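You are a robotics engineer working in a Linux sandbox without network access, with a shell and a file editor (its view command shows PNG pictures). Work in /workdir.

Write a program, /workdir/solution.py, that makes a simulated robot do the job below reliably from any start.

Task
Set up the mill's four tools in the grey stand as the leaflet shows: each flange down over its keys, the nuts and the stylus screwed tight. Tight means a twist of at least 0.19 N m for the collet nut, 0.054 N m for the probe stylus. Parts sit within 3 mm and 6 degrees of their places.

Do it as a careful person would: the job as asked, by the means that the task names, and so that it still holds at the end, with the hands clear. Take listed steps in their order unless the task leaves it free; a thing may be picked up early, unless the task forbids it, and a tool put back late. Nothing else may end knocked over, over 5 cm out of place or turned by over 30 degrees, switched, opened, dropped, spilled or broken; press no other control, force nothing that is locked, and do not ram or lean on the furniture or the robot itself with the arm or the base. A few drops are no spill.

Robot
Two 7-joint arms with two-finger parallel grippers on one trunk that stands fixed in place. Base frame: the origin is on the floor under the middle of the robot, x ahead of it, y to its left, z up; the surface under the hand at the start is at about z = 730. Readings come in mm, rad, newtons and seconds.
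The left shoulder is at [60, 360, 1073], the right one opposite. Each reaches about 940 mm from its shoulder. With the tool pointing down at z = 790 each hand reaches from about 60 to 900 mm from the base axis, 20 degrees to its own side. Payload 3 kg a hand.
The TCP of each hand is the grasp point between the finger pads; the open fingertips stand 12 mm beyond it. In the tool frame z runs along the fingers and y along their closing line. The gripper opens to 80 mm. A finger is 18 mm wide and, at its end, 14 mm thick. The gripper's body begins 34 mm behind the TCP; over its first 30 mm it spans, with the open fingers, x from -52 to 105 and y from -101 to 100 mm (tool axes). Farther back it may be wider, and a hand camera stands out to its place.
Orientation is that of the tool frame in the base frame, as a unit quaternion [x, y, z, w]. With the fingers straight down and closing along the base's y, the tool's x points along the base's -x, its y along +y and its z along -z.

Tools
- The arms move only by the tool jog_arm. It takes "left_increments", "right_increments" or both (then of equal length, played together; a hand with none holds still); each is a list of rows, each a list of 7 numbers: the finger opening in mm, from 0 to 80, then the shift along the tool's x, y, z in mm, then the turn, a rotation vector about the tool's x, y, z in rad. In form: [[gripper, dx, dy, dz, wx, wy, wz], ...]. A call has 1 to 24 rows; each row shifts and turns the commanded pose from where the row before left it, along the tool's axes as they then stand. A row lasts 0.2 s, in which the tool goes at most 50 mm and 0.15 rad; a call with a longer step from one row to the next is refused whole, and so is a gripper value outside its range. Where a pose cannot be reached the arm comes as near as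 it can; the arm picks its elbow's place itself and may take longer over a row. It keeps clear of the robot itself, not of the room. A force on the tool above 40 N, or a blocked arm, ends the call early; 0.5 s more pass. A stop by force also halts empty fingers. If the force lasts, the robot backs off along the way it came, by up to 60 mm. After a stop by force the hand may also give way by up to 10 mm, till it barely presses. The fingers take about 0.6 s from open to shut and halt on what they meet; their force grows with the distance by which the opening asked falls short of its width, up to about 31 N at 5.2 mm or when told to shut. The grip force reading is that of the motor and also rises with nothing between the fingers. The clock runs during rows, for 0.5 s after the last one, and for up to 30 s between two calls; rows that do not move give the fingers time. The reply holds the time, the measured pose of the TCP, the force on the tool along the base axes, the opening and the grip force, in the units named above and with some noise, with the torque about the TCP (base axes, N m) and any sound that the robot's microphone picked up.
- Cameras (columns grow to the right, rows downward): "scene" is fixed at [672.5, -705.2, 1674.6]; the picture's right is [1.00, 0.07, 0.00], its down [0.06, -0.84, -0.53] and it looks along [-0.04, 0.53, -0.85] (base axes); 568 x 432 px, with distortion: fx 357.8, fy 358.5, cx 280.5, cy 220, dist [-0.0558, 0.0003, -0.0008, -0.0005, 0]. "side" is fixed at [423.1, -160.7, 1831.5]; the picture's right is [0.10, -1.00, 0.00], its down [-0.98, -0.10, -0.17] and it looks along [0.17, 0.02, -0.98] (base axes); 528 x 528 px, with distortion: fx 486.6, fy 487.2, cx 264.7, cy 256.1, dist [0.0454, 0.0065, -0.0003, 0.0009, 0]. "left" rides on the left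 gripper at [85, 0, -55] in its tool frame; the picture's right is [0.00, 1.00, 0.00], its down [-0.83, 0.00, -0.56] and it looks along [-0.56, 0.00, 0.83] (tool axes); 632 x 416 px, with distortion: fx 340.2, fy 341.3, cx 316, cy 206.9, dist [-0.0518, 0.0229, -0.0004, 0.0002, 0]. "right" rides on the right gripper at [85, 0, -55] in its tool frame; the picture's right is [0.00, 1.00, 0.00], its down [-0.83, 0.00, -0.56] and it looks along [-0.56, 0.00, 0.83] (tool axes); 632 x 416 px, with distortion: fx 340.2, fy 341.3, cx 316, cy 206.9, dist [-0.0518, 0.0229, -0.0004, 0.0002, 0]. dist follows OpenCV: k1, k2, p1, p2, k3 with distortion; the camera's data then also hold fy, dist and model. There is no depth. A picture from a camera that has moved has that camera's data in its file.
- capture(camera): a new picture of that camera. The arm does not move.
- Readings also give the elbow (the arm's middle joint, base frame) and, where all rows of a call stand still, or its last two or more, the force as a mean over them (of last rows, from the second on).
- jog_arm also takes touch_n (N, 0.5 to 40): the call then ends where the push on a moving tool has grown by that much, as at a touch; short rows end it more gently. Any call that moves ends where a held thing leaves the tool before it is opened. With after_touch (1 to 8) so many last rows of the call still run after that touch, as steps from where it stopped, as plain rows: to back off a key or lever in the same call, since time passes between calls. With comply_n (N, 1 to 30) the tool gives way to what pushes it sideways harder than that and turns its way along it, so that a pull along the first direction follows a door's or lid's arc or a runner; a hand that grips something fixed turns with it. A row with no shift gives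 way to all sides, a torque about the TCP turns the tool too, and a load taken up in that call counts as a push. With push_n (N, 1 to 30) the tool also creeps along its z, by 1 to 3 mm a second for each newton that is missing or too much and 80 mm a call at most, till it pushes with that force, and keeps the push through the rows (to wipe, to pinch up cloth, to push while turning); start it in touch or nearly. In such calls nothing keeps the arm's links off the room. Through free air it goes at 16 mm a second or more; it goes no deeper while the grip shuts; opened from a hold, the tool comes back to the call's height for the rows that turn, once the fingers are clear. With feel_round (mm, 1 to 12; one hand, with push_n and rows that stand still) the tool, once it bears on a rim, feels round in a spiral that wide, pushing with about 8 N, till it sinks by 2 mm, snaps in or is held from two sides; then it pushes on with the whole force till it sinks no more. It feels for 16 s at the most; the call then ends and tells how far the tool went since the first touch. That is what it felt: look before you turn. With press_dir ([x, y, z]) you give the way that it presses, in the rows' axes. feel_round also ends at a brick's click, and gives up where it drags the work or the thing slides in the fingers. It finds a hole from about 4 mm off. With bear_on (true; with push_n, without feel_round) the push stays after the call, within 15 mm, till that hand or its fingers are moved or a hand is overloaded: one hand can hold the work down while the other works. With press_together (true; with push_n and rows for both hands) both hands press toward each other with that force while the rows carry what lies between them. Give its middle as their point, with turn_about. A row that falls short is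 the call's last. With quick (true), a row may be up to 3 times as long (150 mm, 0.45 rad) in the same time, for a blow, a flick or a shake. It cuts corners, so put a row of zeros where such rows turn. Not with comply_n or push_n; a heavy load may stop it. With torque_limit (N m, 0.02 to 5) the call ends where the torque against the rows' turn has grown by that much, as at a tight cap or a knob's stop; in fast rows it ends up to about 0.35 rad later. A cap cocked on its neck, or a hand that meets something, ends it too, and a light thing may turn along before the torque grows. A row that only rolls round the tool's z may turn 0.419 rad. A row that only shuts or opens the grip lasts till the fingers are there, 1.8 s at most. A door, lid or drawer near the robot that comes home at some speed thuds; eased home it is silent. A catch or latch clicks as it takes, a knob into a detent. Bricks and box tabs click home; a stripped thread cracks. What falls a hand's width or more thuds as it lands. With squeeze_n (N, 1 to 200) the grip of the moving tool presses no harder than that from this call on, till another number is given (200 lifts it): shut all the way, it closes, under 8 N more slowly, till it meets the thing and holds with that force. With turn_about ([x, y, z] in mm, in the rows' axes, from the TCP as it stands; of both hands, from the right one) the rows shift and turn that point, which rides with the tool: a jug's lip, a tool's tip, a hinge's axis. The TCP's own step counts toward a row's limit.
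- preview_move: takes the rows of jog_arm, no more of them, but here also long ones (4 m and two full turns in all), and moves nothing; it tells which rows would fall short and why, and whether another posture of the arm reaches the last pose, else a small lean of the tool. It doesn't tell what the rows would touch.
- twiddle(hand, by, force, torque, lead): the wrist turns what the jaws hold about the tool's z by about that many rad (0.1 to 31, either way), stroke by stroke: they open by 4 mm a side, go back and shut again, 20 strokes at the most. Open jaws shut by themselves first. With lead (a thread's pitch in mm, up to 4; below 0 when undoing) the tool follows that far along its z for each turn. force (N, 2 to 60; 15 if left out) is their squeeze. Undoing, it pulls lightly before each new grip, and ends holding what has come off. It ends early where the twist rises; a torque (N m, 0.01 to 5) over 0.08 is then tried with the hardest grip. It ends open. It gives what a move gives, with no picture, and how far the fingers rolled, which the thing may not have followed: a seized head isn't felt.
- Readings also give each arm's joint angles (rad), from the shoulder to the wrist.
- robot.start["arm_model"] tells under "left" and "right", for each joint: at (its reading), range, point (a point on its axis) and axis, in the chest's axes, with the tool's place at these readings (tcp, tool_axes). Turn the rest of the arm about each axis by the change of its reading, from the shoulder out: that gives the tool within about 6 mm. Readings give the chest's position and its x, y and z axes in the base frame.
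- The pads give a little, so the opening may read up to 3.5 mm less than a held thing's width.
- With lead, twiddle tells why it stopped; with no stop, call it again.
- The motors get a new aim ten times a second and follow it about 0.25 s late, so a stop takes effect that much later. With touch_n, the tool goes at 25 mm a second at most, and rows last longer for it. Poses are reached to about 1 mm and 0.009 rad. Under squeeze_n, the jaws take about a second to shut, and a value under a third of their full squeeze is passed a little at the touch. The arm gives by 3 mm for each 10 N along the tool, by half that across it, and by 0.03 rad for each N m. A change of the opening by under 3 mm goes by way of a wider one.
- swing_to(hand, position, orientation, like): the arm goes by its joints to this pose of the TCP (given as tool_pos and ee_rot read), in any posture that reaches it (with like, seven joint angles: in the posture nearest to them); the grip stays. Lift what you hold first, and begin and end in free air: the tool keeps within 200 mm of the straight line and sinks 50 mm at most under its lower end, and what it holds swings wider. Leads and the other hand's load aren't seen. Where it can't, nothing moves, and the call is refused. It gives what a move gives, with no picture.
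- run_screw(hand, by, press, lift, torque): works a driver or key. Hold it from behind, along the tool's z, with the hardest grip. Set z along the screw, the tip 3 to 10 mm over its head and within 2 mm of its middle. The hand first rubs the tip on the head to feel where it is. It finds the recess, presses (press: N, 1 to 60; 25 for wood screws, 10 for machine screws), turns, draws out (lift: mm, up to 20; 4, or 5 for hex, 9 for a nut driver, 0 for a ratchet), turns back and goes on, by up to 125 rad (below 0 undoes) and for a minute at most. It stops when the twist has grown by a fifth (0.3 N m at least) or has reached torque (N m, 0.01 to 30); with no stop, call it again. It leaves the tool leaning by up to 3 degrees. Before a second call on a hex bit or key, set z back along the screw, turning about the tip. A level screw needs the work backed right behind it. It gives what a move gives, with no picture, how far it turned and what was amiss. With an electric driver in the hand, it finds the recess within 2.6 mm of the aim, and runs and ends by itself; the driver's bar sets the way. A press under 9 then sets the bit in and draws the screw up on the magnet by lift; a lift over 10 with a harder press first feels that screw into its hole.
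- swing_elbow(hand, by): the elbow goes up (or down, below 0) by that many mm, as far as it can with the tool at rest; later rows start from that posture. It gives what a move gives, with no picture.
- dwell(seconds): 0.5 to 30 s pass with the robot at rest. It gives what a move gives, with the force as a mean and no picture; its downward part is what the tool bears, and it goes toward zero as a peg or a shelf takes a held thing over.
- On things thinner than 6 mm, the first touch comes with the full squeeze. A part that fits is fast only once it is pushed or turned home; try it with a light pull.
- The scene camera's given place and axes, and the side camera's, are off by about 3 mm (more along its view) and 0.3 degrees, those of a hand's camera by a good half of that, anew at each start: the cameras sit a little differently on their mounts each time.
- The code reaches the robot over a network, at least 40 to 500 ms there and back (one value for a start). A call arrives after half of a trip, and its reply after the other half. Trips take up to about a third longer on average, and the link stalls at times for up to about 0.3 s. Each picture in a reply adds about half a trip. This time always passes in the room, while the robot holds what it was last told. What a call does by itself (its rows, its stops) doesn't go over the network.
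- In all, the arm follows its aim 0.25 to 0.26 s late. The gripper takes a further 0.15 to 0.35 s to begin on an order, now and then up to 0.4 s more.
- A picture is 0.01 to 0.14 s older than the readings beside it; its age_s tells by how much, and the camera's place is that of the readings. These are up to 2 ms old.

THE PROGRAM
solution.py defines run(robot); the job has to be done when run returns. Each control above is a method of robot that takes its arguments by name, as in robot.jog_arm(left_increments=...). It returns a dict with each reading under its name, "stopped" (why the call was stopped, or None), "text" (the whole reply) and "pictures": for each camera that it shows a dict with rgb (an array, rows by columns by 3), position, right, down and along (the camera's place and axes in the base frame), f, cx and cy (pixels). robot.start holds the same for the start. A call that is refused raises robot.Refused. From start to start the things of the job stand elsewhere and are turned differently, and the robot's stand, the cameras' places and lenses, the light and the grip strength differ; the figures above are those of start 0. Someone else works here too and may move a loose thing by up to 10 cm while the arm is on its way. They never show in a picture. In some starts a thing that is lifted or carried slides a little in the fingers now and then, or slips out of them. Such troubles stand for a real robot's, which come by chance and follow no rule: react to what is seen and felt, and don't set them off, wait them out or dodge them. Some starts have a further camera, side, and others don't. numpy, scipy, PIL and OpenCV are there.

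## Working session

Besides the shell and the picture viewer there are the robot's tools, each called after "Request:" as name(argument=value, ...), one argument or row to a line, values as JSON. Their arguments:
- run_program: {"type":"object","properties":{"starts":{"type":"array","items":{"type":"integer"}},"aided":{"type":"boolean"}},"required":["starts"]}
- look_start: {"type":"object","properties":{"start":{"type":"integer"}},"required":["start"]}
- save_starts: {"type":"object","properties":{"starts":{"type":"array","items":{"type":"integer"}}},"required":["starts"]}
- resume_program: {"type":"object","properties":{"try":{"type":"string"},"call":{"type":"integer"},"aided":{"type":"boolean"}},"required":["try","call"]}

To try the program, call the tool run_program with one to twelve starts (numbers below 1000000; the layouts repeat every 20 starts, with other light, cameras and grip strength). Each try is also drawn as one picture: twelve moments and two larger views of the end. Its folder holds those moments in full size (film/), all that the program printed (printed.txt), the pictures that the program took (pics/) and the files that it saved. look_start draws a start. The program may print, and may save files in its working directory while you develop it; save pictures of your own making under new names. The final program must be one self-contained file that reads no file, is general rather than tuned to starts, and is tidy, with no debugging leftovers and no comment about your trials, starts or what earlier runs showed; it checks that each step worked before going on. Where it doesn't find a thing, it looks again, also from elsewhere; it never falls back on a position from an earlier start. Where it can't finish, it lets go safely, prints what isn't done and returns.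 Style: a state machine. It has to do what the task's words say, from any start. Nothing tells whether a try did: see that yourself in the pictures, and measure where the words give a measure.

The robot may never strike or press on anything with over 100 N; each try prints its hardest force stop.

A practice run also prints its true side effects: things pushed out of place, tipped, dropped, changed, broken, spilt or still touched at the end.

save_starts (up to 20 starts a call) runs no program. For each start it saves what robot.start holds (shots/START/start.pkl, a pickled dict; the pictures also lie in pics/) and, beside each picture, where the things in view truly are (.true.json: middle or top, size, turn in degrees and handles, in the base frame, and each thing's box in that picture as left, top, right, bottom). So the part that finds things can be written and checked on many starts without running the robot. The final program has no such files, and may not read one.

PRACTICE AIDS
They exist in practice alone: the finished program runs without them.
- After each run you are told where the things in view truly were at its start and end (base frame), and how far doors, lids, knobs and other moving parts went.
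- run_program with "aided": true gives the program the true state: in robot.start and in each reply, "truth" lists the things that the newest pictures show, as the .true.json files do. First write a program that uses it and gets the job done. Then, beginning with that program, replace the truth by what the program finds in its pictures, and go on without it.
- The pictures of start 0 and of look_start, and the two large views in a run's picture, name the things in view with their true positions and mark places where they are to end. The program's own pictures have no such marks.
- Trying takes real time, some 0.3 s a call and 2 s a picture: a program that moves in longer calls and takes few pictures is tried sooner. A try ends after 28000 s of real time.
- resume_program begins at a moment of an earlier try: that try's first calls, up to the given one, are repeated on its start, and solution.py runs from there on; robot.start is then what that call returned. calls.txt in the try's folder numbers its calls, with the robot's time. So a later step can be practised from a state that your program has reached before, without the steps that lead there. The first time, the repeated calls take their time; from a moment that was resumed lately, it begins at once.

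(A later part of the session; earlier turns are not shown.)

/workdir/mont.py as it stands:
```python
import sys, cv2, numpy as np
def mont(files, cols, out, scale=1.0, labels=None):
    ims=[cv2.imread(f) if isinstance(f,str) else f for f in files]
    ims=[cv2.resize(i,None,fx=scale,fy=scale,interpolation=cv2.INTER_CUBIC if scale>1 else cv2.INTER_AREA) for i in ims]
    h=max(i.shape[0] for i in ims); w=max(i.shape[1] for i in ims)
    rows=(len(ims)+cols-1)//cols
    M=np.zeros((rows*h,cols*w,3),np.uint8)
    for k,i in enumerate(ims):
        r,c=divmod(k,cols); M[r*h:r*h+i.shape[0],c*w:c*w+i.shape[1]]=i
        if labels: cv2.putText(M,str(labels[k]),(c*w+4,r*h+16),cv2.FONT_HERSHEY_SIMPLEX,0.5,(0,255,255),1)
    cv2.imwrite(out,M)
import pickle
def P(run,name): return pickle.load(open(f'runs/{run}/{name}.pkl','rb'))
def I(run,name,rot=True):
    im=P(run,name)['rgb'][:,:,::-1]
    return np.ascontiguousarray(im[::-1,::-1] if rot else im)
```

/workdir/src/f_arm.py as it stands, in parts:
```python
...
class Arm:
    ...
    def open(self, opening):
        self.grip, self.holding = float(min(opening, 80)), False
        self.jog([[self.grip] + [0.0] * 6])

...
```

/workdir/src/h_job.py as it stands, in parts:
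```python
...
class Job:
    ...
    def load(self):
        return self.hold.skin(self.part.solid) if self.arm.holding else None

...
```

```bash
cd /workdir && python - <<'E'
import pickle
st,C=pickle.load(open('runs/014_start4/calls.pkl','rb'))
for i in (155,156,157):
    n,k,r=C[i]; print(i,n,k); print(r['text'][:1500] if i==156 else ''); 
import json
T=json.load(open('shots/4/pics/000_scene.true.json'))
for t in (T if isinstance(T,list) else T.get('things',T)): print(t)
E
grep -n '^15[5-9]\|^16[0]' runs/014_start4/calls.txt | cut -c1-400
```

```text
155 jog_arm {'right_increments': [[42.0, -0.769794, -0.297439, 3.2, 0.0, 0.0, 0.0], [42.0, -0.769794, -0.297439, 3.2, 0.0, 0.0, 0.0], [42.0, -0.769794, -0.297439, 3.2, 0.0, 0.0, 0.0], [42.0, -0.769794, -0.297439, 3.2, 0.0, 0.0, 0.0], [42.0, -0.769794, -0.297439, 3.2, 0.0, 0.0, 0.0]], 'touch_n': 6}

156 jog_arm {'right_increments': [[0.0, 0.0, 0.0, 0.0, 0.0, 0.0, 0.0]]}
clock: 264.7
left_tool_pos: [450.5, 479.1, 1098.6]
left_ee_rot: [0.0, 1.0, 0.0, 0.0]
left_force: [0.5, 0.2, 0.9]
left_mean force: [0.39, 0.09, 0.31]
left_ft_torque: [0.0, 0.04, 0.01]
left_opening: 79.9
left_finger_force: 0.1
left_joint angles: [-0.082, -0.457, -0.195, 2.456, -0.094, 1.138, -0.216]
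left_elbow: [-9.0, 369.5, 1391.7]
right_tool_pos: [545.4, -569.3, 783.0]
right_ee_rot: [-0.17, 0.986, -0.001, -0.001]
right_force: [0.2, -0.8, -0.2]
right_mean force: [-0.16, 0.46, 1.13]
right_ft_torque: [0.04, -0.01, 0.02]
right_opening: 39.1
right_finger_force: 0.7
right_joint angles: [-0.157, 0.497, -0.218, 2.265, 0.262, 0.403, -0.932]
right_elbow: [276.8, -413.5, 1310.3]
right joints allow a turn about the tool's z of: [3.491, -3.665]
chest position: [0.0, -0.2, 1072.9]
chest axes: [[1.0, 0.0, -0.0001], [0.0, 1.0, 0.0], [0.0001, 0.0, 1.0]]
stops so far: 1, the hardest at 40 N
stopped in row 1 (right hand): the force on the tool passed its limit at 40 N (the readings are from after the stop); the commanded pose is now the measured one
157 jog_arm {'right_increments': [[49.1, 0.0, 0.0, 0.0, 0.0, 0.0, 0.0]]}

{'name': 'collet chuck', 'centre': [559.0, 173.0, 808.0], 'size': [61.0, 62.0, 147.0], 'yaw': -65.0, 'tilt': 0, 'foot_top_z': [735.0, 882.0], 'box': [209, 76, 235, 108]}
{'name': 'large collet', 'centre': [547.0, -512.0, 763.0], 'size': [25.0, 25.0, 35.0], 'yaw': -90.0, 'tilt': 0, 'foot_top_z': [746.0, 781.0], 'box': [368, 336, 383, 354]}
{'name': 'end mill', 'centre': [667.0, -446.0, 771.0], 'size': [16.0, 16.0, 74.0], 'yaw': -90.0, 'tilt': 0, 'foot_top_z': [734.0, 808.0], 'box': [402, 274, 416, 296]}
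{'name': 'collet chuck', 'centre': [559.0, 91.0, 808.0], 'size': [61.0, 62.0, 147.0], 'yaw': -125.0, 'tilt': 0, 'foot_top_z': [735.0, 882.0], 'box': [223, 95, 250, 128]}
{'name': 'medium collet', 'centre': [547.0, -570.0, 763.0], 'size': [25.0, 25.0, 35.0], 'yaw': -90.0, 'tilt': 0, 'foot_top_z': [746.0, 781.0], 'box': [387, 364, 403, 382]}
{'name': 'chamfer mill', 'centre': [667.0, -490.0, 769.0], 'size': [12.0, 12.0, 70.0], 'yaw': -90.0, 'tilt': 0, 'foot_top_z': [734.0, 804.0], 'box': [416, 296, 429, 313]}
{'name': 'collet chuck', 'centre': [641.0, 91.0, 808.0], 'size': [61.0, 62.0, 147.0], 'yaw': -30.0, 'tilt': 0, 'foot_top_z': [735.0, 882.0], 'box': [255, 84, 280, 117]}
{'name': 'small collet', 'centre': [547.0, -454.0, 763.0], 'size': [25.0, 25.0, 35.0], 'yaw': -90.0, 'tilt': 0, 'foot_top_z': [746.0, 781.0], 'box': [351, 310, 365, 328]}
{'name': 'twist drill', 'centre': [667.0, -534.0, 774.0], 'size': [8.0, 8.0, 80.0], 'yaw': -90.0, 'tilt': 0, 'foot_top_z': [734.0, 814.0], 'box': [432, 313, 445, 331]}
{'name': 'touch probe', 'centre': [641.0, 173.0, 818.0], 'size': [61.0, 62.0, 166.0], 'yaw': -75.0, 'tilt': 0, 'foot_top_z': [735.0, 901.0], 'box': [240, 61, 265, 98]}
{'name': 'collet nut', 'centre': [607.0, -448.0, 766.0], 'size': [42.0, 42.0, 25.0], 'yaw': -90.0, 'tilt': 0, 'foot_top_z': [754.0, 779.0], 'box': [370, 290, 394, 315]}
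{'name': 'collet nut', 'centre': [607.0, -512.0, 766.0], 'size': [42.0, 42.0, 25.0], 'yaw': -90.0, 'tilt': 0, 'foot_top_z': [754.0, 779.0], 'box': [390, 318, 415, 344]}
{'name': 'collet nut', 'centre': [599.0, -571.0, 766.0], 'size': [42.0, 42.0, 25.0], 'yaw': -91.0, 'tilt': 0, 'foot_top_z': [754.0, 779.0], 'box': [405, 346, 432, 374]}
{'name': 'probe stylus', 'centre': [667.0, -578.0, 771.0], 'size': [14.0, 14.0, 49.0], 'yaw': -90.0, 'tilt': 0, 'foot_top_z': [747.0, 796.0], 'box': [446, 338, 457, 352]}
{'name': 'setting block', 'centre': [730.0, 418.0, 748.0], 'size': [42.0, 22.0, 32.0], 'yaw': 0.0, 'tilt': 0, 'foot_top_z': [732.0, 764.0], 'box': [238, 49, 254, 62]}
{'name': 'toe strap', 'centre': [581.0, 433.0, 737.0], 'size': [100.0, 30.0, 14.0], 'yaw': 3.0, 'tilt': 0, 'foot_top_z': [730.0, 744.0], 'box': [180, 62, 215, 81]}
155:155 262.0 s jog_arm
156:156 263.6 s jog_arm
157:157 264.7 s jog_arm
158:158 266.1 s jog_arm
159:159 267.0 s jog_arm
160:160 268.7 s jog_arm
```

View /workdir/runs/014_start4/film.png

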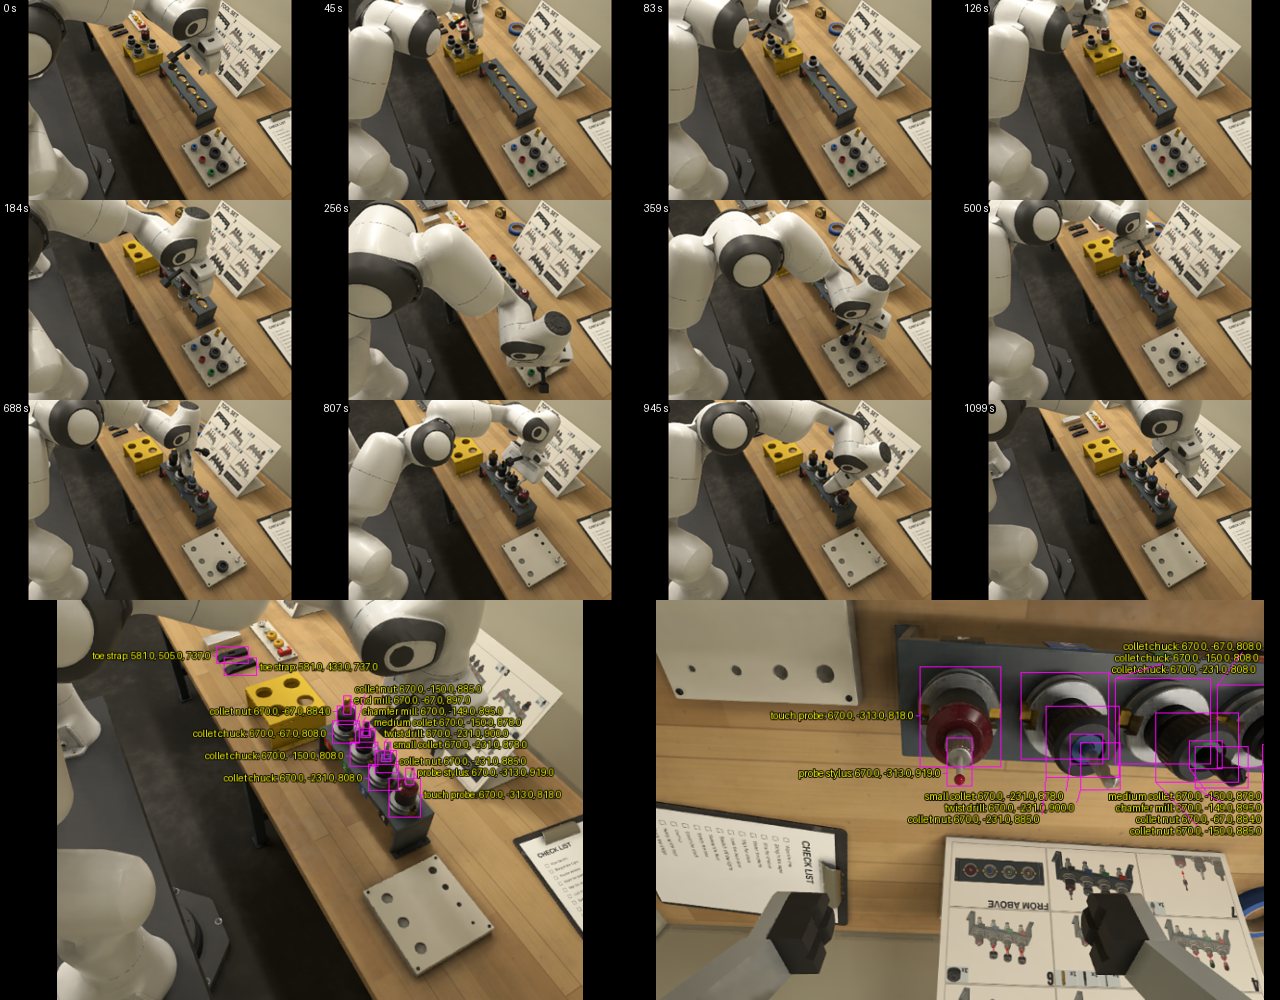

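```bash
cd /workdir && ls exp; grep -il 'touch' runs/00[2-9]*/printed.txt runs/010*/printed.txt; head -c 2500 runs/003_start0/printed.txt
```

```text
b2.py
base.py
e1.py
e11.py
e2.py
e3.py
e4.py
e5.py
e6.py
e7.py
e8.py
e9.py
p1.py
runs/003_start0/printed.txt
runs/004_start0/printed.txt
runs/008_start0/printed.txt
runs/010_start0/printed.txt
l go at [ 448.9  480.7 1099.7] err [-1.1  0.7 -0.3] [-4. -2.  0.] F [-0.4, -0.6, -0.5] T [0.02, 0.01, 0.05] op 80.1 0.0 t 2.0  
r go at [ 672.1 -229.7  899.7] err [ 0.1  0.3 -0.3] [0. 2. 0.] F [0.1, 0.7, 1.2] T [-0.01, -0.02, -0.01] op 79.7 0.0 t 3.7  
r dwell at [ 672.1 -229.9  899.2] err [ 0.1  0.1 -0.8] [0. 0. 0.] F [-0.3, -1.3, -0.1] T [-0.02, 0.02, 0.01] op 79.7 0.1 t 4.8  
r dwell at [ 672.1 -229.9  899.2] err [ 0.1  0.1 -0.8] [0. 0. 0.] F [-0.9, 0.2, -0.1] T [-0.03, -0.02, 0.01] op 79.7 0.0 t 5.9  
r dwell at [ 672.1 -229.9  899.2] err [ 0.1  0.1 -0.8] [0. 0. 0.] F [-0.4, 0.3, -0.6] T [-0.02, -0.01, 0.03] op 79.7 0.1 t 7.5  
r dwell at [ 672.1 -229.9  899.2] err [ 0.1  0.1 -0.8] [0. 0. 0.] F [0.4, 0.0, 0.1] T [0.0, 0.03, -0.01] op 79.7 0.1 t 10.0  
r fix at [ 672.  -229.9  900.6] err [0.  0.1 0.6] [0. 0. 0.] F [-0.5, 0.6, 0.9] T [0.04, 0.0, 0.01] op 79.7 0.0 t 11.0  
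r fix at [ 672.  -229.8  900.5] err [0.  0.2 0.5] [0. 0. 0.] F [-0.3, 0.2, -0.1] T [-0.01, -0.02, -0.03] op 79.7 0.1 t 11.9  
r fix at [ 671.3 -230.9  899.5] err [-0.7 -0.9 -0.5] [0. 0. 0.] F [0.5, 0.0, 0.5] T [0.0, 0.0, 0.02] op 79.7 0.0 t 12.9  
r fix at [ 672.6 -230.   899.6] err [ 0.6  0.  -0.4] [0. 0. 0.] F [-0.1, -0.3, 0.7] T [0.01, 0.0, -0.01] op 79.7 0.2 t 13.9  
r fix at [ 671.6 -230.   900.7] err [-0.4  0.   0.7] [0. 0. 0.] F [0.3, 0.3, 0.2] T [0.01, 0.02, 0.0] op 79.7 0.0 t 14.8  
r dwell at [ 671.6 -230.   900.7] err [-0.4  0.   0.7] [0. 0. 0.] F [0.6, -0.2, 0.1] T [0.0, 0.01, 0.0] op 79.7 0.0 t 16.4  
r go at [ 671.6 -230.   900.7] err [-0.7  0.   0.7] [0. 0. 0.] F [-0.3, 0.7, -0.4] T [0.04, -0.03, -0.02] op 79.7 0.1 t 17.4  
r go at [ 672.5 -229.9  900.6] err [-0.1  0.1  0.6] [0. 0. 0.] F [0.3, 0.4, -0.3] T [-0.01, 0.0, -0.01] op 79.7 0.1 t 18.4  
r go at [ 672.5 -229.9  900.7] err [-0.4  0.1  0.7] [0. 0. 0.] F [-0.2, 0.5, 0.2] T [0.02, -0.01, 0.04] op 79.7 0.0 t 19.3  
r go at [ 672.5 -229.9  900.6] err [-0.7  0.1  0.6] [0. 0. 0.] F [-0.1, 0.6, 0.2] T [-0.03, -0.03, 0.0] op 79.7 0.2 t 20.3  
r go at [ 672.5 -229.9  900.6] err [-0.7 -0.2  0.6] [0. 0. 0.] F [0.5, 0.2, -0.5] T [-0.01, -0.05, 0.02] op 79.7 0.0 t 21.3  
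r go at [ 672.7 -229.   900.5] err [-0.5  0.4  0.5] [0. 0. 0.] F [-0.3, 0.1, 0.8] T [-0.02, 0.05, -0.01] op 79.7 0.0 t 22.2  
r go at [ 672.7 -229.1  900.5] err [-0.5 -0.   0.5] [0. 0. 0.] F [0.1, -0.2, 0.2] T [0.01, 0.02, 0.02] op 79.7 0.0 t 23.2  
r go at [ 672.7 -229.1  900.5] err [-0.5 -0.3  0.5] [0. 0. 0.] F [0.2, -0.5, 0.0] T [0.01, 0.0, 0.01] op 79.7 0.1
```

```bash
cd /workdir && cat lab.py data.py mock.py | head -150; L=runs/014_start4/log.txt; awk '/STATE screw/{f=1} /STATE verify/{f=0} f' $L | cut -c1-200 | awk '/STATE screw/{n++} n==1||n==4' 
```

```text
import glob,json,cv2,numpy as np,data
from mont import mont
np.set_printoptions(suppress=True,linewidth=220,precision=2)
for f in sorted(glob.glob('/workdir/src/[a-z]_*.py')): exec(compile(open(f).read(),f,'exec'))
def mkview(run,name,cam):
    e=data.get(run,name);op=e['opening']
    v=View(data.pic(e),cam,Frame(np.array(e['tool']),Rotation.from_quat(e['rot']).as_matrix().T),op);v.e=e;v.name=name
    return v
def draw(v,pts,s=3,crop=None,col=(0,0,255),im=None):
    if im is None:
        im=np.ascontiguousarray(v.rgb[:,:,::-1]).copy();im[v.clear==0]//=2
        im=cv2.resize(im,None,fx=s,fy=s,interpolation=cv2.INTER_CUBIC)
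    uv=v.project(pts)
    for u,w in (uv+0.5)*s-0.5: cv2.circle(im,(int(u*16),int(w*16)),12,col,-1,cv2.LINE_AA,4)
    if crop:
        c=((uv.min(0)+uv.max(0))/2*s).astype(int);im=cv2.copyMakeBorder(im,crop,crop,crop,crop,0)
        c=np.clip(c,0,[632*s,416*s])+crop;im=im[c[1]-crop:c[1]+crop,c[0]-crop:c[0]+crop]
    return np.ascontiguousarray(im[::-1,::-1])
import json,glob,cv2,numpy as np
from mont import mont
def load(run):
    L=json.load(open(f'runs/{run}/log.json'))
    F=sorted(glob.glob(f'runs/{run}/pics/*_right.png'),key=lambda f:int(f.split('/')[-1].split('_')[0]))
    F=[f for f in F if not f.split('/')[-1].startswith('000')]
    assert len(F)==len(L),(len(F),len(L))
    out=[]
    for e,f in zip(L,F): e['file']=f;out.append(e)
    return out
def pic(e):
    c=json.load(open(e['file'][:-4]+'.json'));c['rgb']=cv2.imread(e['file'])[:,:,::-1].copy()
    for k in('position','right','down','along','dist'): c[k]=np.array(c[k],float)
    return c
_c={}
def get(run,name):
    if run not in _c: _c[run]=load(run)
    return [e for e in _c[run] if e['name']==name][0]
def im(run,name): return np.ascontiguousarray(cv2.imread(get(run,name)['file'])[::-1,::-1])
"""kinematic mock: shakes out logic errors, no pictures"""
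import sys,time
from lab import *
def world(W):
    W.stand.frame=Frame(np.array([670,-189.8,822.]),frame_along(UP,heading(-90)));W.rack.frame=Frame(np.array([600,132,822.]),frame_along(UP,heading(90)));W.tray.frame=Frame(np.array([604,-512,754.]),frame_along(UP,heading(90)))
    xy=[(559,91),(559,173),(641,91),(641,173),(547,-512),(547,-570),(547,-454),(667,-446),(667,-490),(667,-534),(602,-449),(607,-512),(612,-576),(667,-578)]
    for p,q,s in zip(W.parts,xy,[55,115,150,105]+[None]*10):
        p.foot=np.r_[q,W.home(p.kind).frame.place[2]-p.kind.sink];p.floor=p.kind.sink-1;p.slot=s
class Mock:
    class Refused(Exception): pass
    def __init__(s,verbose=False):
        s.f=Frame(np.array([500,-247,1039.]),Pose(0,0,0).axes);s.op=80;s.clock=0;s.job=None;s.n=0;s.turn=0;s.v=verbose;s.start=s.reply()
    def reply(s,stop=None):
        r=dict(stopped=stop,text=stop or '',clock=s.clock)
        for h in('left','right'): r.update({h+'_tool_pos':s.f.place.copy(),h+'_ee_rot':Rotation.from_matrix(s.f.axes.T).as_quat(),h+'_opening':s.op,h+'_ft_torque':[0,0,0.5*(s.turn>1500)]})
        return r
    def jog_arm(s,right_increments,**k):
        J=s.job;s.n+=1;s.clock+=0.7;assert 1<=len(right_increments)<=24
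        for r in right_increments:
            r=np.array(r,float);assert np.linalg.norm(r[1:4])<=50 and (np.linalg.norm(r[4:])<=0.15 or (not r[1:6].any() and abs(r[6])<=0.419)),r
            s.op=r[0] or (J.part.kind.width if sys._getframe(2).f_code.co_name=='take' and sys._getframe(3).f_code.co_name=='screw' else J.grip.width if s.op>J.grip.width else s.op)
            a=np.array(k.get('turn_about',[0,0,0]));A=turned(r[4:]).T@s.f.axes
            s.f=Frame(to_base(s.f,r[1:4]+a)-a@A,A);s.clock+=max(0.2,np.linalg.norm(r[1:4])/25*('touch_n' in k))
            if 'torque_limit' in k:
                s.turn+=math.degrees(np.linalg.norm(r[4:]))
                if s.turn>1500: return s.reply('torque grew')
            if 'touch_n' in k and J.hold and s.state=='insert':
                d=822+J.part.kind.touch-to_base(s.f,J.hold.foot)[2]
                if d>0: s.f=Frame(s.f.place+d*UP,s.f.axes);s.turn=0;return s.reply('as much as was asked')
        if s.v: print('     ',len(right_increments),s.f.place,k.keys())
        return s.reply()
    def dwell(s,seconds): s.clock+=seconds;return s.reply()
    def preview_move(s,right_increments): assert len(right_increments)<=24;return s.reply()
def make(verbose=False):
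    M=Mock(verbose);J=Job(M);M.job=J;world(J.world);J.arm.look=lambda c:None;J.check_hold=lambda:None
    def examine(h):
        J.inspect(J.part.middle,J.part.solid.radius);return True
    J.examine=examine;return M,J
def go(M,J,show=True):
    st=J.choose
    while st:
        M.state=st.__name__;t=time.time();st=st()
        if show and M.state in('grasp','screw','set_down'): print('%5.0f %3d'%(M.clock,M.n),M.state,J.part.kind.name,J.grip.pose,J.grip.opening,J.landing,'%.1fs'%(time.time()-t),J.plan_strokes()[0].pitch if M.state=='screw' else '',J.plan_strokes()[1:] if M.state=='screw' else '')
if __name__=='__main__':
    M,J=make();t=time.time();go(M,J);print(M.clock,M.n,time.time()-t)
 500.2 #305 STATE screw ('nut', 0) att 1
  STROKES (Hold(foot=array([ 0.,  0., 25.]), axis=array([ 0.,  0., -1.]), slot=None), array([670. , -66.9, 878.1]), Landing(yaw=np.float64(213.66465874111793), last_yaw=np.float64(-78.33534125888208),
    501.7 #307 1  [669.8 -67.4 903.6] yaw -267 p -0 F [-0.2, 0.3, 0.4] Tz -0.03 op 53.0 j7 -1.33 
    506.1 #308 18  [669.  -66.8 965.5] yaw -146 p -0 F [-0.8, 0.4, 0.2] Tz -0.01 op 53.0 j7 -3.302 
    507.3 #309 3 {'touch_n': 6} [669.7 -66.5 950.3] yaw -146 p -0 F [0.2, 0.3, 0.4] Tz 0.01 op 53.0 j7 -3.297 
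    510.4 #310 12 {'touch_n': 6} [669.7 -66.7 901.8] yaw -146 p -0 F [-0.4, -0.5, -0.2] Tz 0.0 op 53.0 j7 -3.295 
    511.2 #311 1  [669.7 -66.6 903.4] yaw -146 p -0 F [-0.2, -0.9, -0.1] Tz 0.01 op 53.0 j7 -3.295 
    512.9 #312 1  [669.9 -66.8 903.5] yaw -146 p -0 F [0.2, -0.6, 0.3] Tz 0.01 op 41.3 j7 -3.293 
    517.9 #313 18 {'torque_limit': 0.192} [670.1 -67.2 902.4] yaw -78 p -0 F [-0.6, -0.2, -2.6] Tz 0.01 op 40.9 j7 1.405 
    520.4 #314 1  [670.2 -66.9 904. ] yaw -78 p -0 F [0.2, 0.2, 0.3] Tz 0.03 op 53.0 j7 1.405 
    524.8 #315 19  [670.3 -67.8 904.9] yaw -146 p -0 F [-0.1, 0.0, 0.1] Tz 0.0 op 53.0 j7 -3.297 
    525.7 #316 1  [669.4 -67.2 903. ] yaw -146 p -0 F [-0.3, -0.5, -0.4] Tz 0.04 op 53.0 j7 -3.288 
    527.4 #317 1  [669.6 -67.3 902.9] yaw -146 p -0 F [-0.5, 0.4, -0.1] Tz 0.01 op 41.7 j7 -3.288 
    531.6 #318 18 {'torque_limit': 0.192} [669.8 -67.2 901.5] yaw -79 p 0 F [2.6, -1.3, -0.4] Tz -0.04 op 41.7 j7 1.412 
    532.9 #319 1  [669.8 -66.6 902.3] yaw -78 p 0 F [-0.1, 0.0, 0.4] Tz 0.02 op 52.8 j7 1.405 
    537.3 #320 19  [670.  -65.8 902.1] yaw -146 p -0 F [-0.6, 0.6, 0.3] Tz -0.01 op 52.8 j7 -3.302 
    538.1 #321 1  [669.7 -67.  903.8] yaw -146 p -0 F [-0.3, 0.1, 0.6] Tz 0.0 op 52.8 j7 -3.295 
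    539.8 #322 1  [669.6 -66.8 903.8] yaw -146 p -0 F [0.4, -0.3, -0.1] Tz -0.02 op 41.5 j7 -3.293 
    545.0 #323 18 {'torque_limit': 0.192} [670.1 -67.2 902.4] yaw -78 p 0 F [0.4, 0.5, -0.2] Tz -0.04 op 41.5 j7 1.412 
    547.0 #324 1  [669.  -67.5 903.2] yaw -78 p 0 F [-0.3, 0.0, -0.2] Tz 0.0 op 52.4 j7 1.412 
    551.4 #325 19  [670.8 -67.7 903. ] yaw -146 p -0 F [-0.4, -0.3, 0.0] Tz 0.0 op 52.4 j7 -3.3 
    552.2 #326 1  [670.  -67.7 903.4] yaw -146 p -0 F [0.0, -0.4, 0.1] Tz 0.0 op 52.4 j7 -3.293 
    554.0 #327 1  [669.8 -67.5 903.5] yaw -146 p -0 F [-0.4, 0.4, -0.2] Tz -0.01 op 40.6 j7 -3.293 
    558.3 #328 18 {'torque_limit': 0.192} [669.9 -67.7 902.4] yaw -78 p 0 F [3.4, -0.4, 0.2] Tz 0.01 op 40.4 j7 1.414 
    559.9 #329 1  [669.9 -67.7 902.3] yaw -79 p 0 F [0.6, -0.9, 0.9] Tz -0.01 op 53.3 j7 1.421 
    564.5 #330 19  [669.2 -68.  903. ] yaw -146 p -0 F [-0.7, 0.0, 0.1] Tz 0.02 op 53.3 j7 -3.285 
    565.4 #331 1  [669.3 -66.  903.3] yaw -146 p -0 F [0.4, 0.3, -0.2] Tz -0.01 op 53.3 j7 -3.279 
    566.6 #332 1  [670.  -66.6 903.3] yaw -146 p -0 F [0.5, -0.4, -0.2] Tz -0.01 op 41.7 j7 -3.279 
    569.3 #333 18 {'torque_limit': 0.192} [670.  -66.6 903.4] yaw 69 p -0 F [-0.7, 1.7, 2.0] Tz 0.06 op 40.9 j7 -0.953 ['stopped in row 11 (right hand): the torque grew by the amount asked; the comman
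    570.1 #334 1  [670.  -67.  903.5] yaw 66 p 0 F [1.7, 2.8, 2.0] Tz 0.29 op 40.8 j7 -0.915 
    571.2 #335 0 {'seconds': 0.5} [670.  -67.1 903.5] yaw 66 p 0 F [1.5, 1.8, 2.5] Tz 0.34 op 40.8 j7 -0.915 
    572.4 #336 0 {'seconds': 0.5} [670.  -67.1 903.5] yaw 66 p 0 F [1.9, 1.5, 2.6] Tz 0.29 op 40.8 j7 -0.915 
    573.2 #337 1  [670.1 -67.  903.4] yaw 64 p 0 F [0.3, 0.2, 2.7] Tz 0.41 op 40.8 j7 -0.867 
    574.4 #338 0 {'seconds': 0.5} [670.1 -67.  903.4] yaw 64 p 0 F [-0.6, 0.7, 2.5] Tz 0.38 op 40.8 j7 -0.867 
    575.5 #339 0 {'seconds': 0.5} [670.1 -67.  903.4] yaw 64 p 0 F [-0.2, 0.3, 3.0] Tz 0.36 op 40.8 j7 -0.867 
    577.1 #340 1  [669.7 -67.4 902.5] yaw 63 p 0 F [0.7, 0.3, -0.8] Tz 0.02 op 52.7 j7 -0.857 
    578.4 #341 3  [669.1 -67.9 956.5] yaw 63 p 0 F [-0.6, 0.8, -0.6] Tz 0.02 op 52.7 j7 -0.827 
1022.5 #586 STATE screw ('stylus', 3) att 1
  STROKES (Hold(foot=array([ 0.,  0., 22.]), axis=array([ 0.,  0., -1.]), slot=None), array([ 669.7, -313.3,  896.3]), Landing(yaw=np.float64(192.38142911772346), last_yaw=np.float64(-99.6185708822765
   1024.3 #588 1  [ 669.5 -313.5  918.8] yaw 73 p -0 F [0.1, -0.5, -0.8] Tz 0.01 op 25.0 j7 -1.477 
   1028.5 #589 17  [ 669.3 -313.6  974.7] yaw -167 p 0 F [0.5, 0.6, 0.1] Tz -0.04 op 25.0 j7 -3.403 
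   1029.7 #590 3 {'touch_n': 6} [ 669.  -313.1  960.5] yaw -168 p 0 F [0.8, -0.5, 0.0] Tz 0.0 op 25.0 j7 -3.405 
   1032.6 #591 11 {'touch_n': 6} [ 669.4 -313.   919. ] yaw -168 p 0 F [0.3, 0.6, -0.4] Tz 0.03 op 25.0 j7 -3.44 
   1033.4 #592 1  [ 669.3 -312.9  918.9] yaw -168 p 0 F [0.0, 0.4, -0.5] Tz -0.04 op 25.0 j7 -3.44 
   1034.7 #593 1  [ 670.  -313.4  918.9] yaw -168 p 0 F [-0.2, 0.5, -0.2] Tz -0.02 op 13.1 j7 -3.44 
   1038.9 #594 18 {'torque_limit': 0.1} [ 669.8 -313.1  918.6] yaw -100 p -0 F [-3.5, 0.9, 3.2] Tz -0.01 op 12.8 j7 1.241 
   1040.5 #595 1  [ 669.7 -313.1  918.5] yaw -100 p -0 F [1.6, -0.2, 0.0] Tz 0.0 op 24.8 j7 1.243 
   1045.0 #596 19  [ 669.1 -313.5  917.3] yaw -167 p 0 F [-0.4, -0.3, 0.2] Tz 0.0 op 24.8 j7 -3.447 
   1045.8 #597 1  [ 669.  -313.4  917.4] yaw -167 p 0 F [0.0, -0.5, -0.1] Tz 0.01 op 24.8 j7 -3.442 
   1047.0 #598 1  [ 669.6 -313.   917.6] yaw -167 p 0 F [0.2, 0.3, 0.4] Tz -0.03 op 13.1 j7 -3.442 
   1051.3 #599 18 {'torque_limit': 0.1} [ 669.8 -313.5  917.1] yaw -99 p -0 F [-1.9, -1.6, -0.4] Tz -0.04 op 13.0 j7 1.243 
   1052.8 #600 1  [ 670.2 -313.1  919. ] yaw -99 p 0 F [-1.2, -0.7, -0.7] Tz 0.03 op 25.1 j7 1.239 
   1057.2 #601 19  [ 669.8 -313.   920. ] yaw -167 p 0 F [0.3, -0.2, 0.7] Tz -0.02 op 25.1 j7 -3.452 
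   1058.1 #602 1  [ 669.8 -313.5  918.2] yaw -167 p 0 F [0.2, -0.7, 0.2] Tz -0.02 op 25.1 j7 -3.447 
   1059.3 #603 1  [ 669.8 -313.5  918.2] yaw -167 p 0 F [0.0, -0.1, 0.2] Tz 0.01 op 13.1 j7 -3.449 
   1063.5 #604 18 {'torque_limit': 0.1} [ 669.8 -313.2  917.7] yaw -99 p 0 F [0.2, -1.3, 1.7] Tz -0.01 op 13.0 j7 1.244 
   1064.8 #605 1  [ 670.3 -313.   917.3] yaw -99 p 0 F [0.1, 0.5, 0.2] Tz 0.0 op 24.8 j7 1.244 
   1069.2 #606 19  [ 670.2 -313.5  917.6] yaw -167 p 0 F [-0.5, 0.5, 0.0] Tz -0.02 op 24.8 j7 -3.44 
   1070.0 #607 1  [ 670.3 -313.6  917.6] yaw -168 p 0 F [1.8, 0.2, -0.5] Tz -0.01 op 24.8 j7 -3.433 
   1071.2 #608 1  [ 669.3 -313.2  917.7] yaw -167 p 0 F [0.0, -0.2, -0.6] Tz 0.01 op 12.6 j7 -3.431 
   1073.4 #609 18 {'torque_limit': 0.1} [ 670.1 -313.5  917.4] yaw -268 p 0 F [0.8, -0.4, -0.3] Tz -0.01 op 12.8 j7 -1.82 ['stopped in row 7 (right hand): the torque grew by the amount asked; the comm
   1074.2 #610 1  [ 670.  -313.5  917.4] yaw -270 p 0 F [0.3, 0.6, -3.7] Tz 0.07 op 12.8 j7 -1.789 
   1075.4 #611 0 {'seconds': 0.5} [ 670.  -313.5  917.4] yaw -270 p 0 F [0.8, 1.0, -2.8] Tz 0.07 op 12.8 j7 -1.789 
   1076.5 #612 0 {'seconds': 0.5} [ 670.  -313.5  917.4] yaw -270 p 0 F [0.2, 0.5, -3.3] Tz 0.08 op 12.8 j7 -1.789 
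   1077.3 #613 1  [ 670.  -313.7  917.5] yaw 87 p 1 F [-2.5, -1.3, -2.7] Tz 0.08 op 12.6 j7 -1.735 
   1078.4 #614 0 {'seconds': 0.5} [ 670.  -313.7  917.5] yaw 87 p 1 F [-2.1, -2.2, -2.7] Tz 0.04 op 12.6 j7 -1.735 
   1079.6 #615 0 {'seconds': 0.5} [ 670.  -313.7  917.6] yaw 87 p 1 F [-2.3, -1.9, -2.1] Tz 0.03 op 12.6 j7 -1.733 
   1080.4 #616 1  [ 670.  -313.5  917.6] yaw 84 p 0 F [1.8, -2.6, -3.1] Tz 0.03 op 13.1 j7 -1.682 
   1081.2 #617 1  [ 669.8 -313.1  917.7] yaw 81 p 0 F [3.1, -0.3, -2.3] Tz 0.02 op 13.1 j7 -1.637 
   1082.0 #618 1  [ 670.  -313.   917.7] yaw 78 p 0 F [-0.3, -0.4, -2.7] Tz 0.03 op 12.6 j7 -1.583 
   1082.9 #619 1  [ 670.1 -313.   917.9] yaw 75 p 0 F [0.6, 0.1, -3.3] Tz 0.02 op 13.1 j7 -1.536 
   1083.7 #620 1  [ 670.  -312.8  918.1] yaw 72 p 0 F [2.5, -1.5, -3.7] Tz 0.09 op 13.1 j7 -1.501 
   1084.8 #621 0 {'seconds': 0.5} [ 670.1 -312.8  918.1] yaw 72 p 0 F [3.4, -0.3, -2.8] Tz 0.07 op 13.1 j7 -1.501 
   1085.9 #622 0 {'seconds': 0.5} [ 670.  -312.8  918.1] yaw 72 p 0 F [1.7, -0.8, -2.9] Tz 0.08 op 13.1 j7 -1.501 
   1086.7 #623 1  [ 670.3 -312.9  918.1] yaw 69 p 0 F [1.6, 0.9, -3.5] Tz 0.1 op 13.1 j7 -1.454 
   1087.9 #624 0 {'seconds': 0.5} [ 670.3 -312.9  918.1] yaw 69 p 0 F [2.1, 1.3, -3.7] Tz 0.09 op 13.1 j7 -1.449 
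   1089.0 #625 0 {'seconds': 0.5} [ 670.3 -312.9  918.1] yaw 69 p 0 F [1.9, 1.2, -3.1] Tz 0.09 op 13.1 j7 -1.449 
   1090.6 #626 1  [ 670.3 -312.9  918.2] yaw 69 p 0 F [0.1, -0.3, 0.1] Tz -0.06 op 25.2 j7 -1.447 
   1091.7 #627 2  [ 668.3 -313.2  965.8] yaw 69 p 0 F [0.4, 0.4, -0.6] Tz -0.01 op 25.2 j7 -1.391 
```

```bash
cd /workdir && for r in 003 004 008 010; do grep -i 'touch' runs/${r}_start0/printed.txt | cut -c1-170 | head -12; echo; done; python - <<'E'
import pickle,glob,numpy as np
for f in sorted(glob.glob('/workdir/runs/*/calls.pkl')):
    try: st,C=pickle.load(open(f,'rb'))
    except Exception as e: print(f,'x');continue
    v=[r['right_finger_force'] for n,k,r in C if isinstance(r,dict) and 'right_finger_force' in r and r['right_opening']>5]
    v=[x for x in v if x>10]
    print(f,len(v),np.median(v) if v else None)
E
grep -ho 'op [0-9.]* [0-9.]* ' runs/011_start1/printed.txt | head -3; for r in runs/01[12]_*; do echo $r $(grep -ho 'op [0-9.]* [0-9.]* ' $r/printed.txt | awk '$3>10{s+=$3;n++}END{if(n)print s/n}'); done
```

```text
{'stopped': None, 'text': 'right hand would fall short: row 5 (row 5: the arm is stretched; short by 15.0 mm and 0.0 rad; no clear posture reaches the last pose from here

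   TRUE touch probe [641.0, 173.0, 818.0] -75.0 0 [735.0, 901.0] 
   TRUE touch probe [641.0, 173.0, 818.0] -75.0 0 [735.0, 901.0] 
   TRUE touch probe [641.0, 173.0, 818.0] -75.0 0 [735.0, 901.0] 
   TRUE touch probe [641.0, 173.0, 818.0] -75.0 0 [735.0, 901.0] 
   TRUE touch probe [641.0, 173.0, 818.0] -75.0 0 [735.0, 901.0] 
   TRUE touch probe [641.0, 173.0, 818.0] -75.0 0 [735.0, 901.0] 
   TRUE touch probe [642.0, 173.0, 917.0] -75.0 0 [834.0, 1000.0] 
   TRUE touch probe [670.0, -312.0, 818.0] -90.0 0 [735.0, 901.0] 

   TRUE touch probe [670.0, -313.0, 818.0] -90.0 0 [735.0, 901.0] 
   TRUE touch probe [670.0, -313.0, 818.0] -90.0 0 [735.0, 901.0] 

   TRUE touch probe [670.0, -313.0, 818.0] -90.0 0 [735.0, 901.0] 
   TRUE touch probe [670.0, -313.0, 818.0] -90.0 0 [735.0, 901.0] 
   TRUE touch probe [670.0, -312.0, 818.0] -90.0 0 [735.0, 901.0] 
   TRUE touch probe [670.0, -312.0, 818.0] -90.0 0 [735.0, 901.0] 
   TRUE touch probe [670.0, -312.0, 818.0] -90.0 0 [735.0, 901.0] 
   TRUE touch probe [670.0, -312.0, 818.0] -90.0 0 [735.0, 901.0] 
   TRUE touch probe [670.0, -313.0, 818.0] -90.0 0 [735.0, 901.0] 
   TRUE touch probe [670.0, -313.0, 818.0] -91.0 0 [735.0, 901.0] 

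/workdir/runs/013_start4/calls.pkl 0 None
/workdir/runs/013_start7/calls.pkl 0 None
/workdir/runs/014_start4/calls.pkl 238 19.9
/workdir/runs/014_start7/calls.pkl 224 41.9
runs/011_start1
runs/011_start2
runs/011_start3
runs/011_start4
runs/011_start5
runs/011_start7
runs/012_start1
runs/012_start10
runs/012_start12
runs/012_start13
runs/012_start7
runs/012_start8
runs/012_start9
```

```bash
cd /workdir && L=runs/014_start7/log.txt; grep -B1 -A9 'torque grew' $L | cut -c1-150 | grep -v '^--' | awk '{print}' | cut -c1-135 | head -60; grep -h 'touch_n\|stopped' runs/00[3-9]_start0/printed.txt runs/010_start0/printed.txt | grep 'op 0\.\|op 80\|op 79' | cut -c1-200 | head
```

```text
    607.3 #317 1  [669.7 -67.  904.1] yaw -146 p 0 F [0.1, 0.1, -0.4] Tz 0.04 op 40.8 j7 -3.32 
    610.2 #318 18 {'torque_limit': 0.192} [670.5 -66.5 903.6] yaw 64 p -0 F [2.0, 0.3, 0.6] Tz -0.02 op 41.1 j7 -0.899 ['stopped in row
    611.2 #319 1  [670.3 -66.5 903.6] yaw 61 p 0 F [-0.9, -1.5, 2.7] Tz 0.02 op 41.1 j7 -0.855 
    612.1 #320 1  [670.5 -66.5 903.5] yaw 58 p 0 F [2.8, -0.9, 2.5] Tz 0.31 op 41.1 j7 -0.812 
    613.4 #321 0 {'seconds': 0.5} [670.5 -66.5 903.5] yaw 58 p 0 F [2.7, -0.8, 2.1] Tz 0.27 op 41.1 j7 -0.81 
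    614.6 #322 0 {'seconds': 0.5} [670.5 -66.5 903.5] yaw 58 p 0 F [2.9, -0.4, 1.7] Tz 0.27 op 41.1 j7 -0.81 
    615.6 #323 1  [670.1 -67.  903.8] yaw 55 p 0 F [3.8, 0.6, 0.0] Tz 0.23 op 40.8 j7 -0.759 
    616.8 #324 0 {'seconds': 0.5} [670.  -67.  903.8] yaw 55 p 0 F [4.5, 1.0, 0.7] Tz 0.21 op 40.8 j7 -0.759 
    618.2 #325 0 {'seconds': 0.5} [670.  -67.  903.8] yaw 55 p 0 F [3.5, 0.0, 0.0] Tz 0.19 op 40.8 j7 -0.759 
    619.2 #326 1  [669.9 -67.2 903.8] yaw 52 p 0 F [1.3, -2.9, 0.8] Tz 0.13 op 40.6 j7 -0.723 
    620.1 #327 1  [670.3 -66.7 903.8] yaw 49 p 0 F [4.0, -0.9, 1.8] Tz -0.01 op 40.4 j7 -0.668 
    769.6 #409 1  [ 669.7 -149.3  899.1] yaw -201 p 0 F [0.2, 0.0, 0.1] Tz -0.01 op 40.7 j7 -2.611 
    771.6 #410 8 {'torque_limit': 0.192} [ 670.  -149.1  898.8] yaw 72 p 0 F [0.0, 0.2, 0.9] Tz -0.06 op 40.0 j7 -1.208 ['stopped in ro
    773.5 #411 1  [ 670.  -149.2  898.8] yaw 70 p 0 F [0.4, -0.7, -0.6] Tz 0.23 op 40.4 j7 -1.164 
    774.8 #412 0 {'seconds': 0.5} [ 670.  -149.2  898.8] yaw 70 p 0 F [-0.4, 0.1, 0.3] Tz 0.28 op 40.4 j7 -1.164 
    776.1 #413 0 {'seconds': 0.5} [ 670.  -149.2  898.8] yaw 70 p 0 F [-0.8, -0.4, -0.1] Tz 0.3 op 40.4 j7 -1.164 
    777.8 #414 1  [ 670.  -149.2  898.8] yaw 67 p 0 F [-0.1, 0.4, 0.0] Tz 0.3 op 40.4 j7 -1.134 
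    779.0 #415 0 {'seconds': 0.5} [ 670.  -149.2  898.8] yaw 67 p 0 F [-0.4, -0.1, -0.1] Tz 0.31 op 40.4 j7 -1.134 
    780.3 #416 0 {'seconds': 0.5} [ 670.  -149.2  898.8] yaw 67 p 0 F [0.1, 0.6, -0.1] Tz 0.3 op 40.4 j7 -1.134 
    781.2 #417 1  [ 670.  -149.2  898.8] yaw 64 p 0 F [-2.3, 1.5, -2.3] Tz 0.35 op 40.4 j7 -1.084 
    782.4 #418 0 {'seconds': 0.5} [ 670.1 -149.2  898.8] yaw 64 p 0 F [-2.7, 1.7, -2.6] Tz 0.36 op 40.4 j7 -1.084 
    783.6 #419 0 {'seconds': 0.5} [ 670.1 -149.2  898.8] yaw 64 p 0 F [-2.2, 0.1, -1.3] Tz 0.28 op 40.4 j7 -1.084 
   1034.9 #539 1  [ 674.8 -230.3  897.9] yaw 8 p -35 F [-0.1, -0.3, 0.6] Tz -0.02 op 40.4 j7 -0.182 
   1036.5 #540 10 {'torque_limit': 0.192} [ 675.1 -231.9  897.8] yaw -14 p -35 F [1.2, 0.5, 0.5] Tz 0.01 op 40.6 j7 0.113 ['stopped in 
   1037.5 #541 1  [ 675.3 -232.2  897.8] yaw -16 p -35 F [1.0, 0.8, 0.1] Tz 0.8 op 40.6 j7 0.133 
   1038.7 #542 0 {'seconds': 0.5} [ 675.3 -232.2  897.8] yaw -16 p -35 F [2.1, 1.3, -0.2] Tz 0.79 op 40.6 j7 0.133 
   1040.0 #543 0 {'seconds': 0.5} [ 675.3 -232.2  897.8] yaw -16 p -35 F [1.0, -0.4, -0.1] Tz 0.77 op 40.6 j7 0.133 
   1041.6 #544 1  [ 674.8 -232.9  897.8] yaw -18 p -35 F [-0.3, 1.1, 0.5] Tz -0.01 op 53.6 j7 0.15 
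   1043.0 #545 3  [ 676.4 -232.5  966.1] yaw -18 p -35 F [-0.4, 0.0, 0.4] Tz 0.01 op 53.6 j7 0.195 
1043.0 #545 STATE verify ('nut', 2) att 1
   1045.5 #546 7  [ 668.4 -230.4  960. ] yaw -19 p 0 F [-0.4, -0.3, 0.1] Tz 0.0 op 79.9 j7 0.227 
   1045.5 #547 picture 78
   1049.1 #548 12  [ 668.5 -232.2  960. ] yaw 54 p -0 F [0.6, 0.2, 0.2] Tz 0.0 op 79.9 j7 -0.951 
   1139.0 #588 1  [ 669.9 -313.2  917.9] yaw -167 p -0 F [0.4, 0.2, -0.2] Tz -0.01 op 12.5 j7 -3.464 
   1141.2 #589 18 {'torque_limit': 0.1} [ 670.  -313.1  917.7] yaw -255 p -0 F [0.6, 0.7, -0.3] Tz 0.03 op 12.7 j7 -2.042 ['stopped in 
   1142.8 #590 1  [ 670.  -313.1  917.7] yaw -258 p -0 F [0.0, -0.6, -2.3] Tz 0.01 op 12.7 j7 -1.991 
   1143.8 #591 1  [ 670.  -313.2  917.7] yaw -261 p -0 F [-0.7, 0.5, -3.7] Tz 0.07 op 12.7 j7 -1.941 
   1145.0 #592 0 {'seconds': 0.5} [ 670.  -313.2  917.7] yaw -261 p -0 F [-0.3, -0.4, -3.5] Tz 0.05 op 12.7 j7 -1.941 
   1146.2 #593 0 {'seconds': 0.5} [ 670.  -313.2  917.7] yaw -261 p -0 F [0.1, 0.6, -3.9] Tz 0.04 op 12.7 j7 -1.941 
   1147.2 #594 1  [ 670.1 -313.1  917.7] yaw -264 p -0 F [-0.6, 0.2, -3.4] Tz 0.09 op 12.7 j7 -1.904 
   1148.5 #595 0 {'seconds': 0.5} [ 670.1 -313.1  917.7] yaw -264 p -0 F [-0.1, 0.6, -3.5] Tz 0.03 op 12.7 j7 -1.902 
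   1149.7 #596 0 {'seconds': 0.5} [ 670.1 -313.1  917.7] yaw -264 p -0 F [0.5, 0.8, -3.7] Tz 0.03 op 12.7 j7 -1.902 
   1150.7 #597 1  [ 670.1 -313.2  917.8] yaw -267 p -0 F [0.0, -0.2, -3.5] Tz 0.14 op 12.7 j7 -1.855 
   1152.0 #598 0 {'seconds': 0.5} [ 670.1 -313.2  917.8] yaw -267 p -0 F [0.4, 0.4, -4.1] Tz 0.1 op 12.7 j7 -1.855 
```

```bash
cd /workdir && L=runs/014_start7/log.txt; awk '/#318 /{f=1} /STATE verify/{f=0} f' $L | cut -c1-125 | tail -n +10; echo; awk '/#597 /{f=1} /STATE verify/{f=0} f' $L | cut -c1-125; grep -h 'Tz\| T \[' runs/010_start0/printed.txt | tail -5 | cut -c1-150
```

```text
    620.1 #327 1  [670.3 -66.7 903.8] yaw 49 p 0 F [4.0, -0.9, 1.8] Tz -0.01 op 40.4 j7 -0.668 
    621.0 #328 1  [670.1 -66.9 903.8] yaw 46 p 0 F [2.8, -1.3, 0.2] Tz 0.14 op 40.2 j7 -0.621 
    622.0 #329 1  [670.  -67.  903.8] yaw 43 p 0 F [2.8, -0.5, -0.6] Tz 0.34 op 40.2 j7 -0.574 
    623.2 #330 0 {'seconds': 0.5} [670.  -67.  903.8] yaw 43 p 0 F [2.8, -0.6, 0.1] Tz 0.3 op 40.2 j7 -0.574 
    624.4 #331 0 {'seconds': 0.5} [670.  -67.  903.8] yaw 43 p 0 F [2.7, -1.5, -0.4] Tz 0.32 op 40.2 j7 -0.574 
    625.4 #332 1  [670.  -67.  903.8] yaw 40 p 0 F [4.3, -0.6, 0.0] Tz 0.34 op 40.2 j7 -0.529 
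    626.6 #333 0 {'seconds': 0.5} [670.  -67.  903.8] yaw 40 p 0 F [2.2, -1.8, -0.6] Tz 0.34 op 40.2 j7 -0.529 
    627.9 #334 0 {'seconds': 0.5} [670.  -67.  903.8] yaw 40 p 0 F [3.2, -1.6, 0.0] Tz 0.34 op 40.2 j7 -0.529 
    629.5 #335 1  [668.9 -66.8 903.6] yaw 40 p 0 F [-0.6, -0.8, -0.2] Tz 0.0 op 53.1 j7 -0.52 
    630.9 #336 3  [669.4 -68.5 958.3] yaw 40 p 0 F [0.5, -0.4, 0.2] Tz -0.02 op 53.1 j7 -0.487 

   1150.7 #597 1  [ 670.1 -313.2  917.8] yaw -267 p -0 F [0.0, -0.2, -3.5] Tz 0.14 op 12.7 j7 -1.855 
   1152.0 #598 0 {'seconds': 0.5} [ 670.1 -313.2  917.8] yaw -267 p -0 F [0.4, 0.4, -4.1] Tz 0.1 op 12.7 j7 -1.855 
   1153.2 #599 0 {'seconds': 0.5} [ 670.1 -313.2  917.8] yaw -267 p -0 F [1.0, -0.3, -2.8] Tz 0.11 op 12.7 j7 -1.855 
   1155.6 #600 1  [ 670.1 -313.3  918.9] yaw -267 p -0 F [0.5, -0.2, 0.6] Tz 0.0 op 24.8 j7 -1.855 
   1156.8 #601 2  [ 668.8 -312.5  967.6] yaw -267 p -0 F [0.3, 0.9, 0.0] Tz 0.02 op 24.8 j7 -1.796 
r roll 4.00 at [ 669.3 -311.5  917.7] err [0. 0. 0.] [0. 0. 0.] F [0.7, 2.4, 0.6] T [0.02, 0.02, 0.1] op 12.7 31.2 t 511.6 ['stopped in row 12 (right 
r dwell at [ 669.4 -311.5  917.7] err [0.1 0.  0. ] [-0.  0. -2.] F [-1.4, 3.5, 0.9] T [0.01, 0.05, 0.02] op 12.7 30.8 t 512.8 
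r dwell at [ 669.4 -311.5  917.7] err [0.1 0.  0. ] [-0.  0. -2.] F [-0.2, 2.1, 0.8] T [-0.03, 0.05, -0.03] op 12.7 31.3 t 513.9 
r roll 0.20 at [ 669.6 -311.7  917.7] err [ 0.3 -0.2  0. ] [-3. -1.  0.] F [0.6, 1.5, -1.0] T [0.01, -0.04, 0.09] op 12.7 30.9 t 516.2 
r dwell at [ 669.7 -311.7  917.7] err [ 0.4 -0.2  0. ] [-3. -1.  0.] F [-0.2, 0.2, -0.5] T [0.01, -0.02, 0.09] op 12.7 30.4 t 517.3 
```

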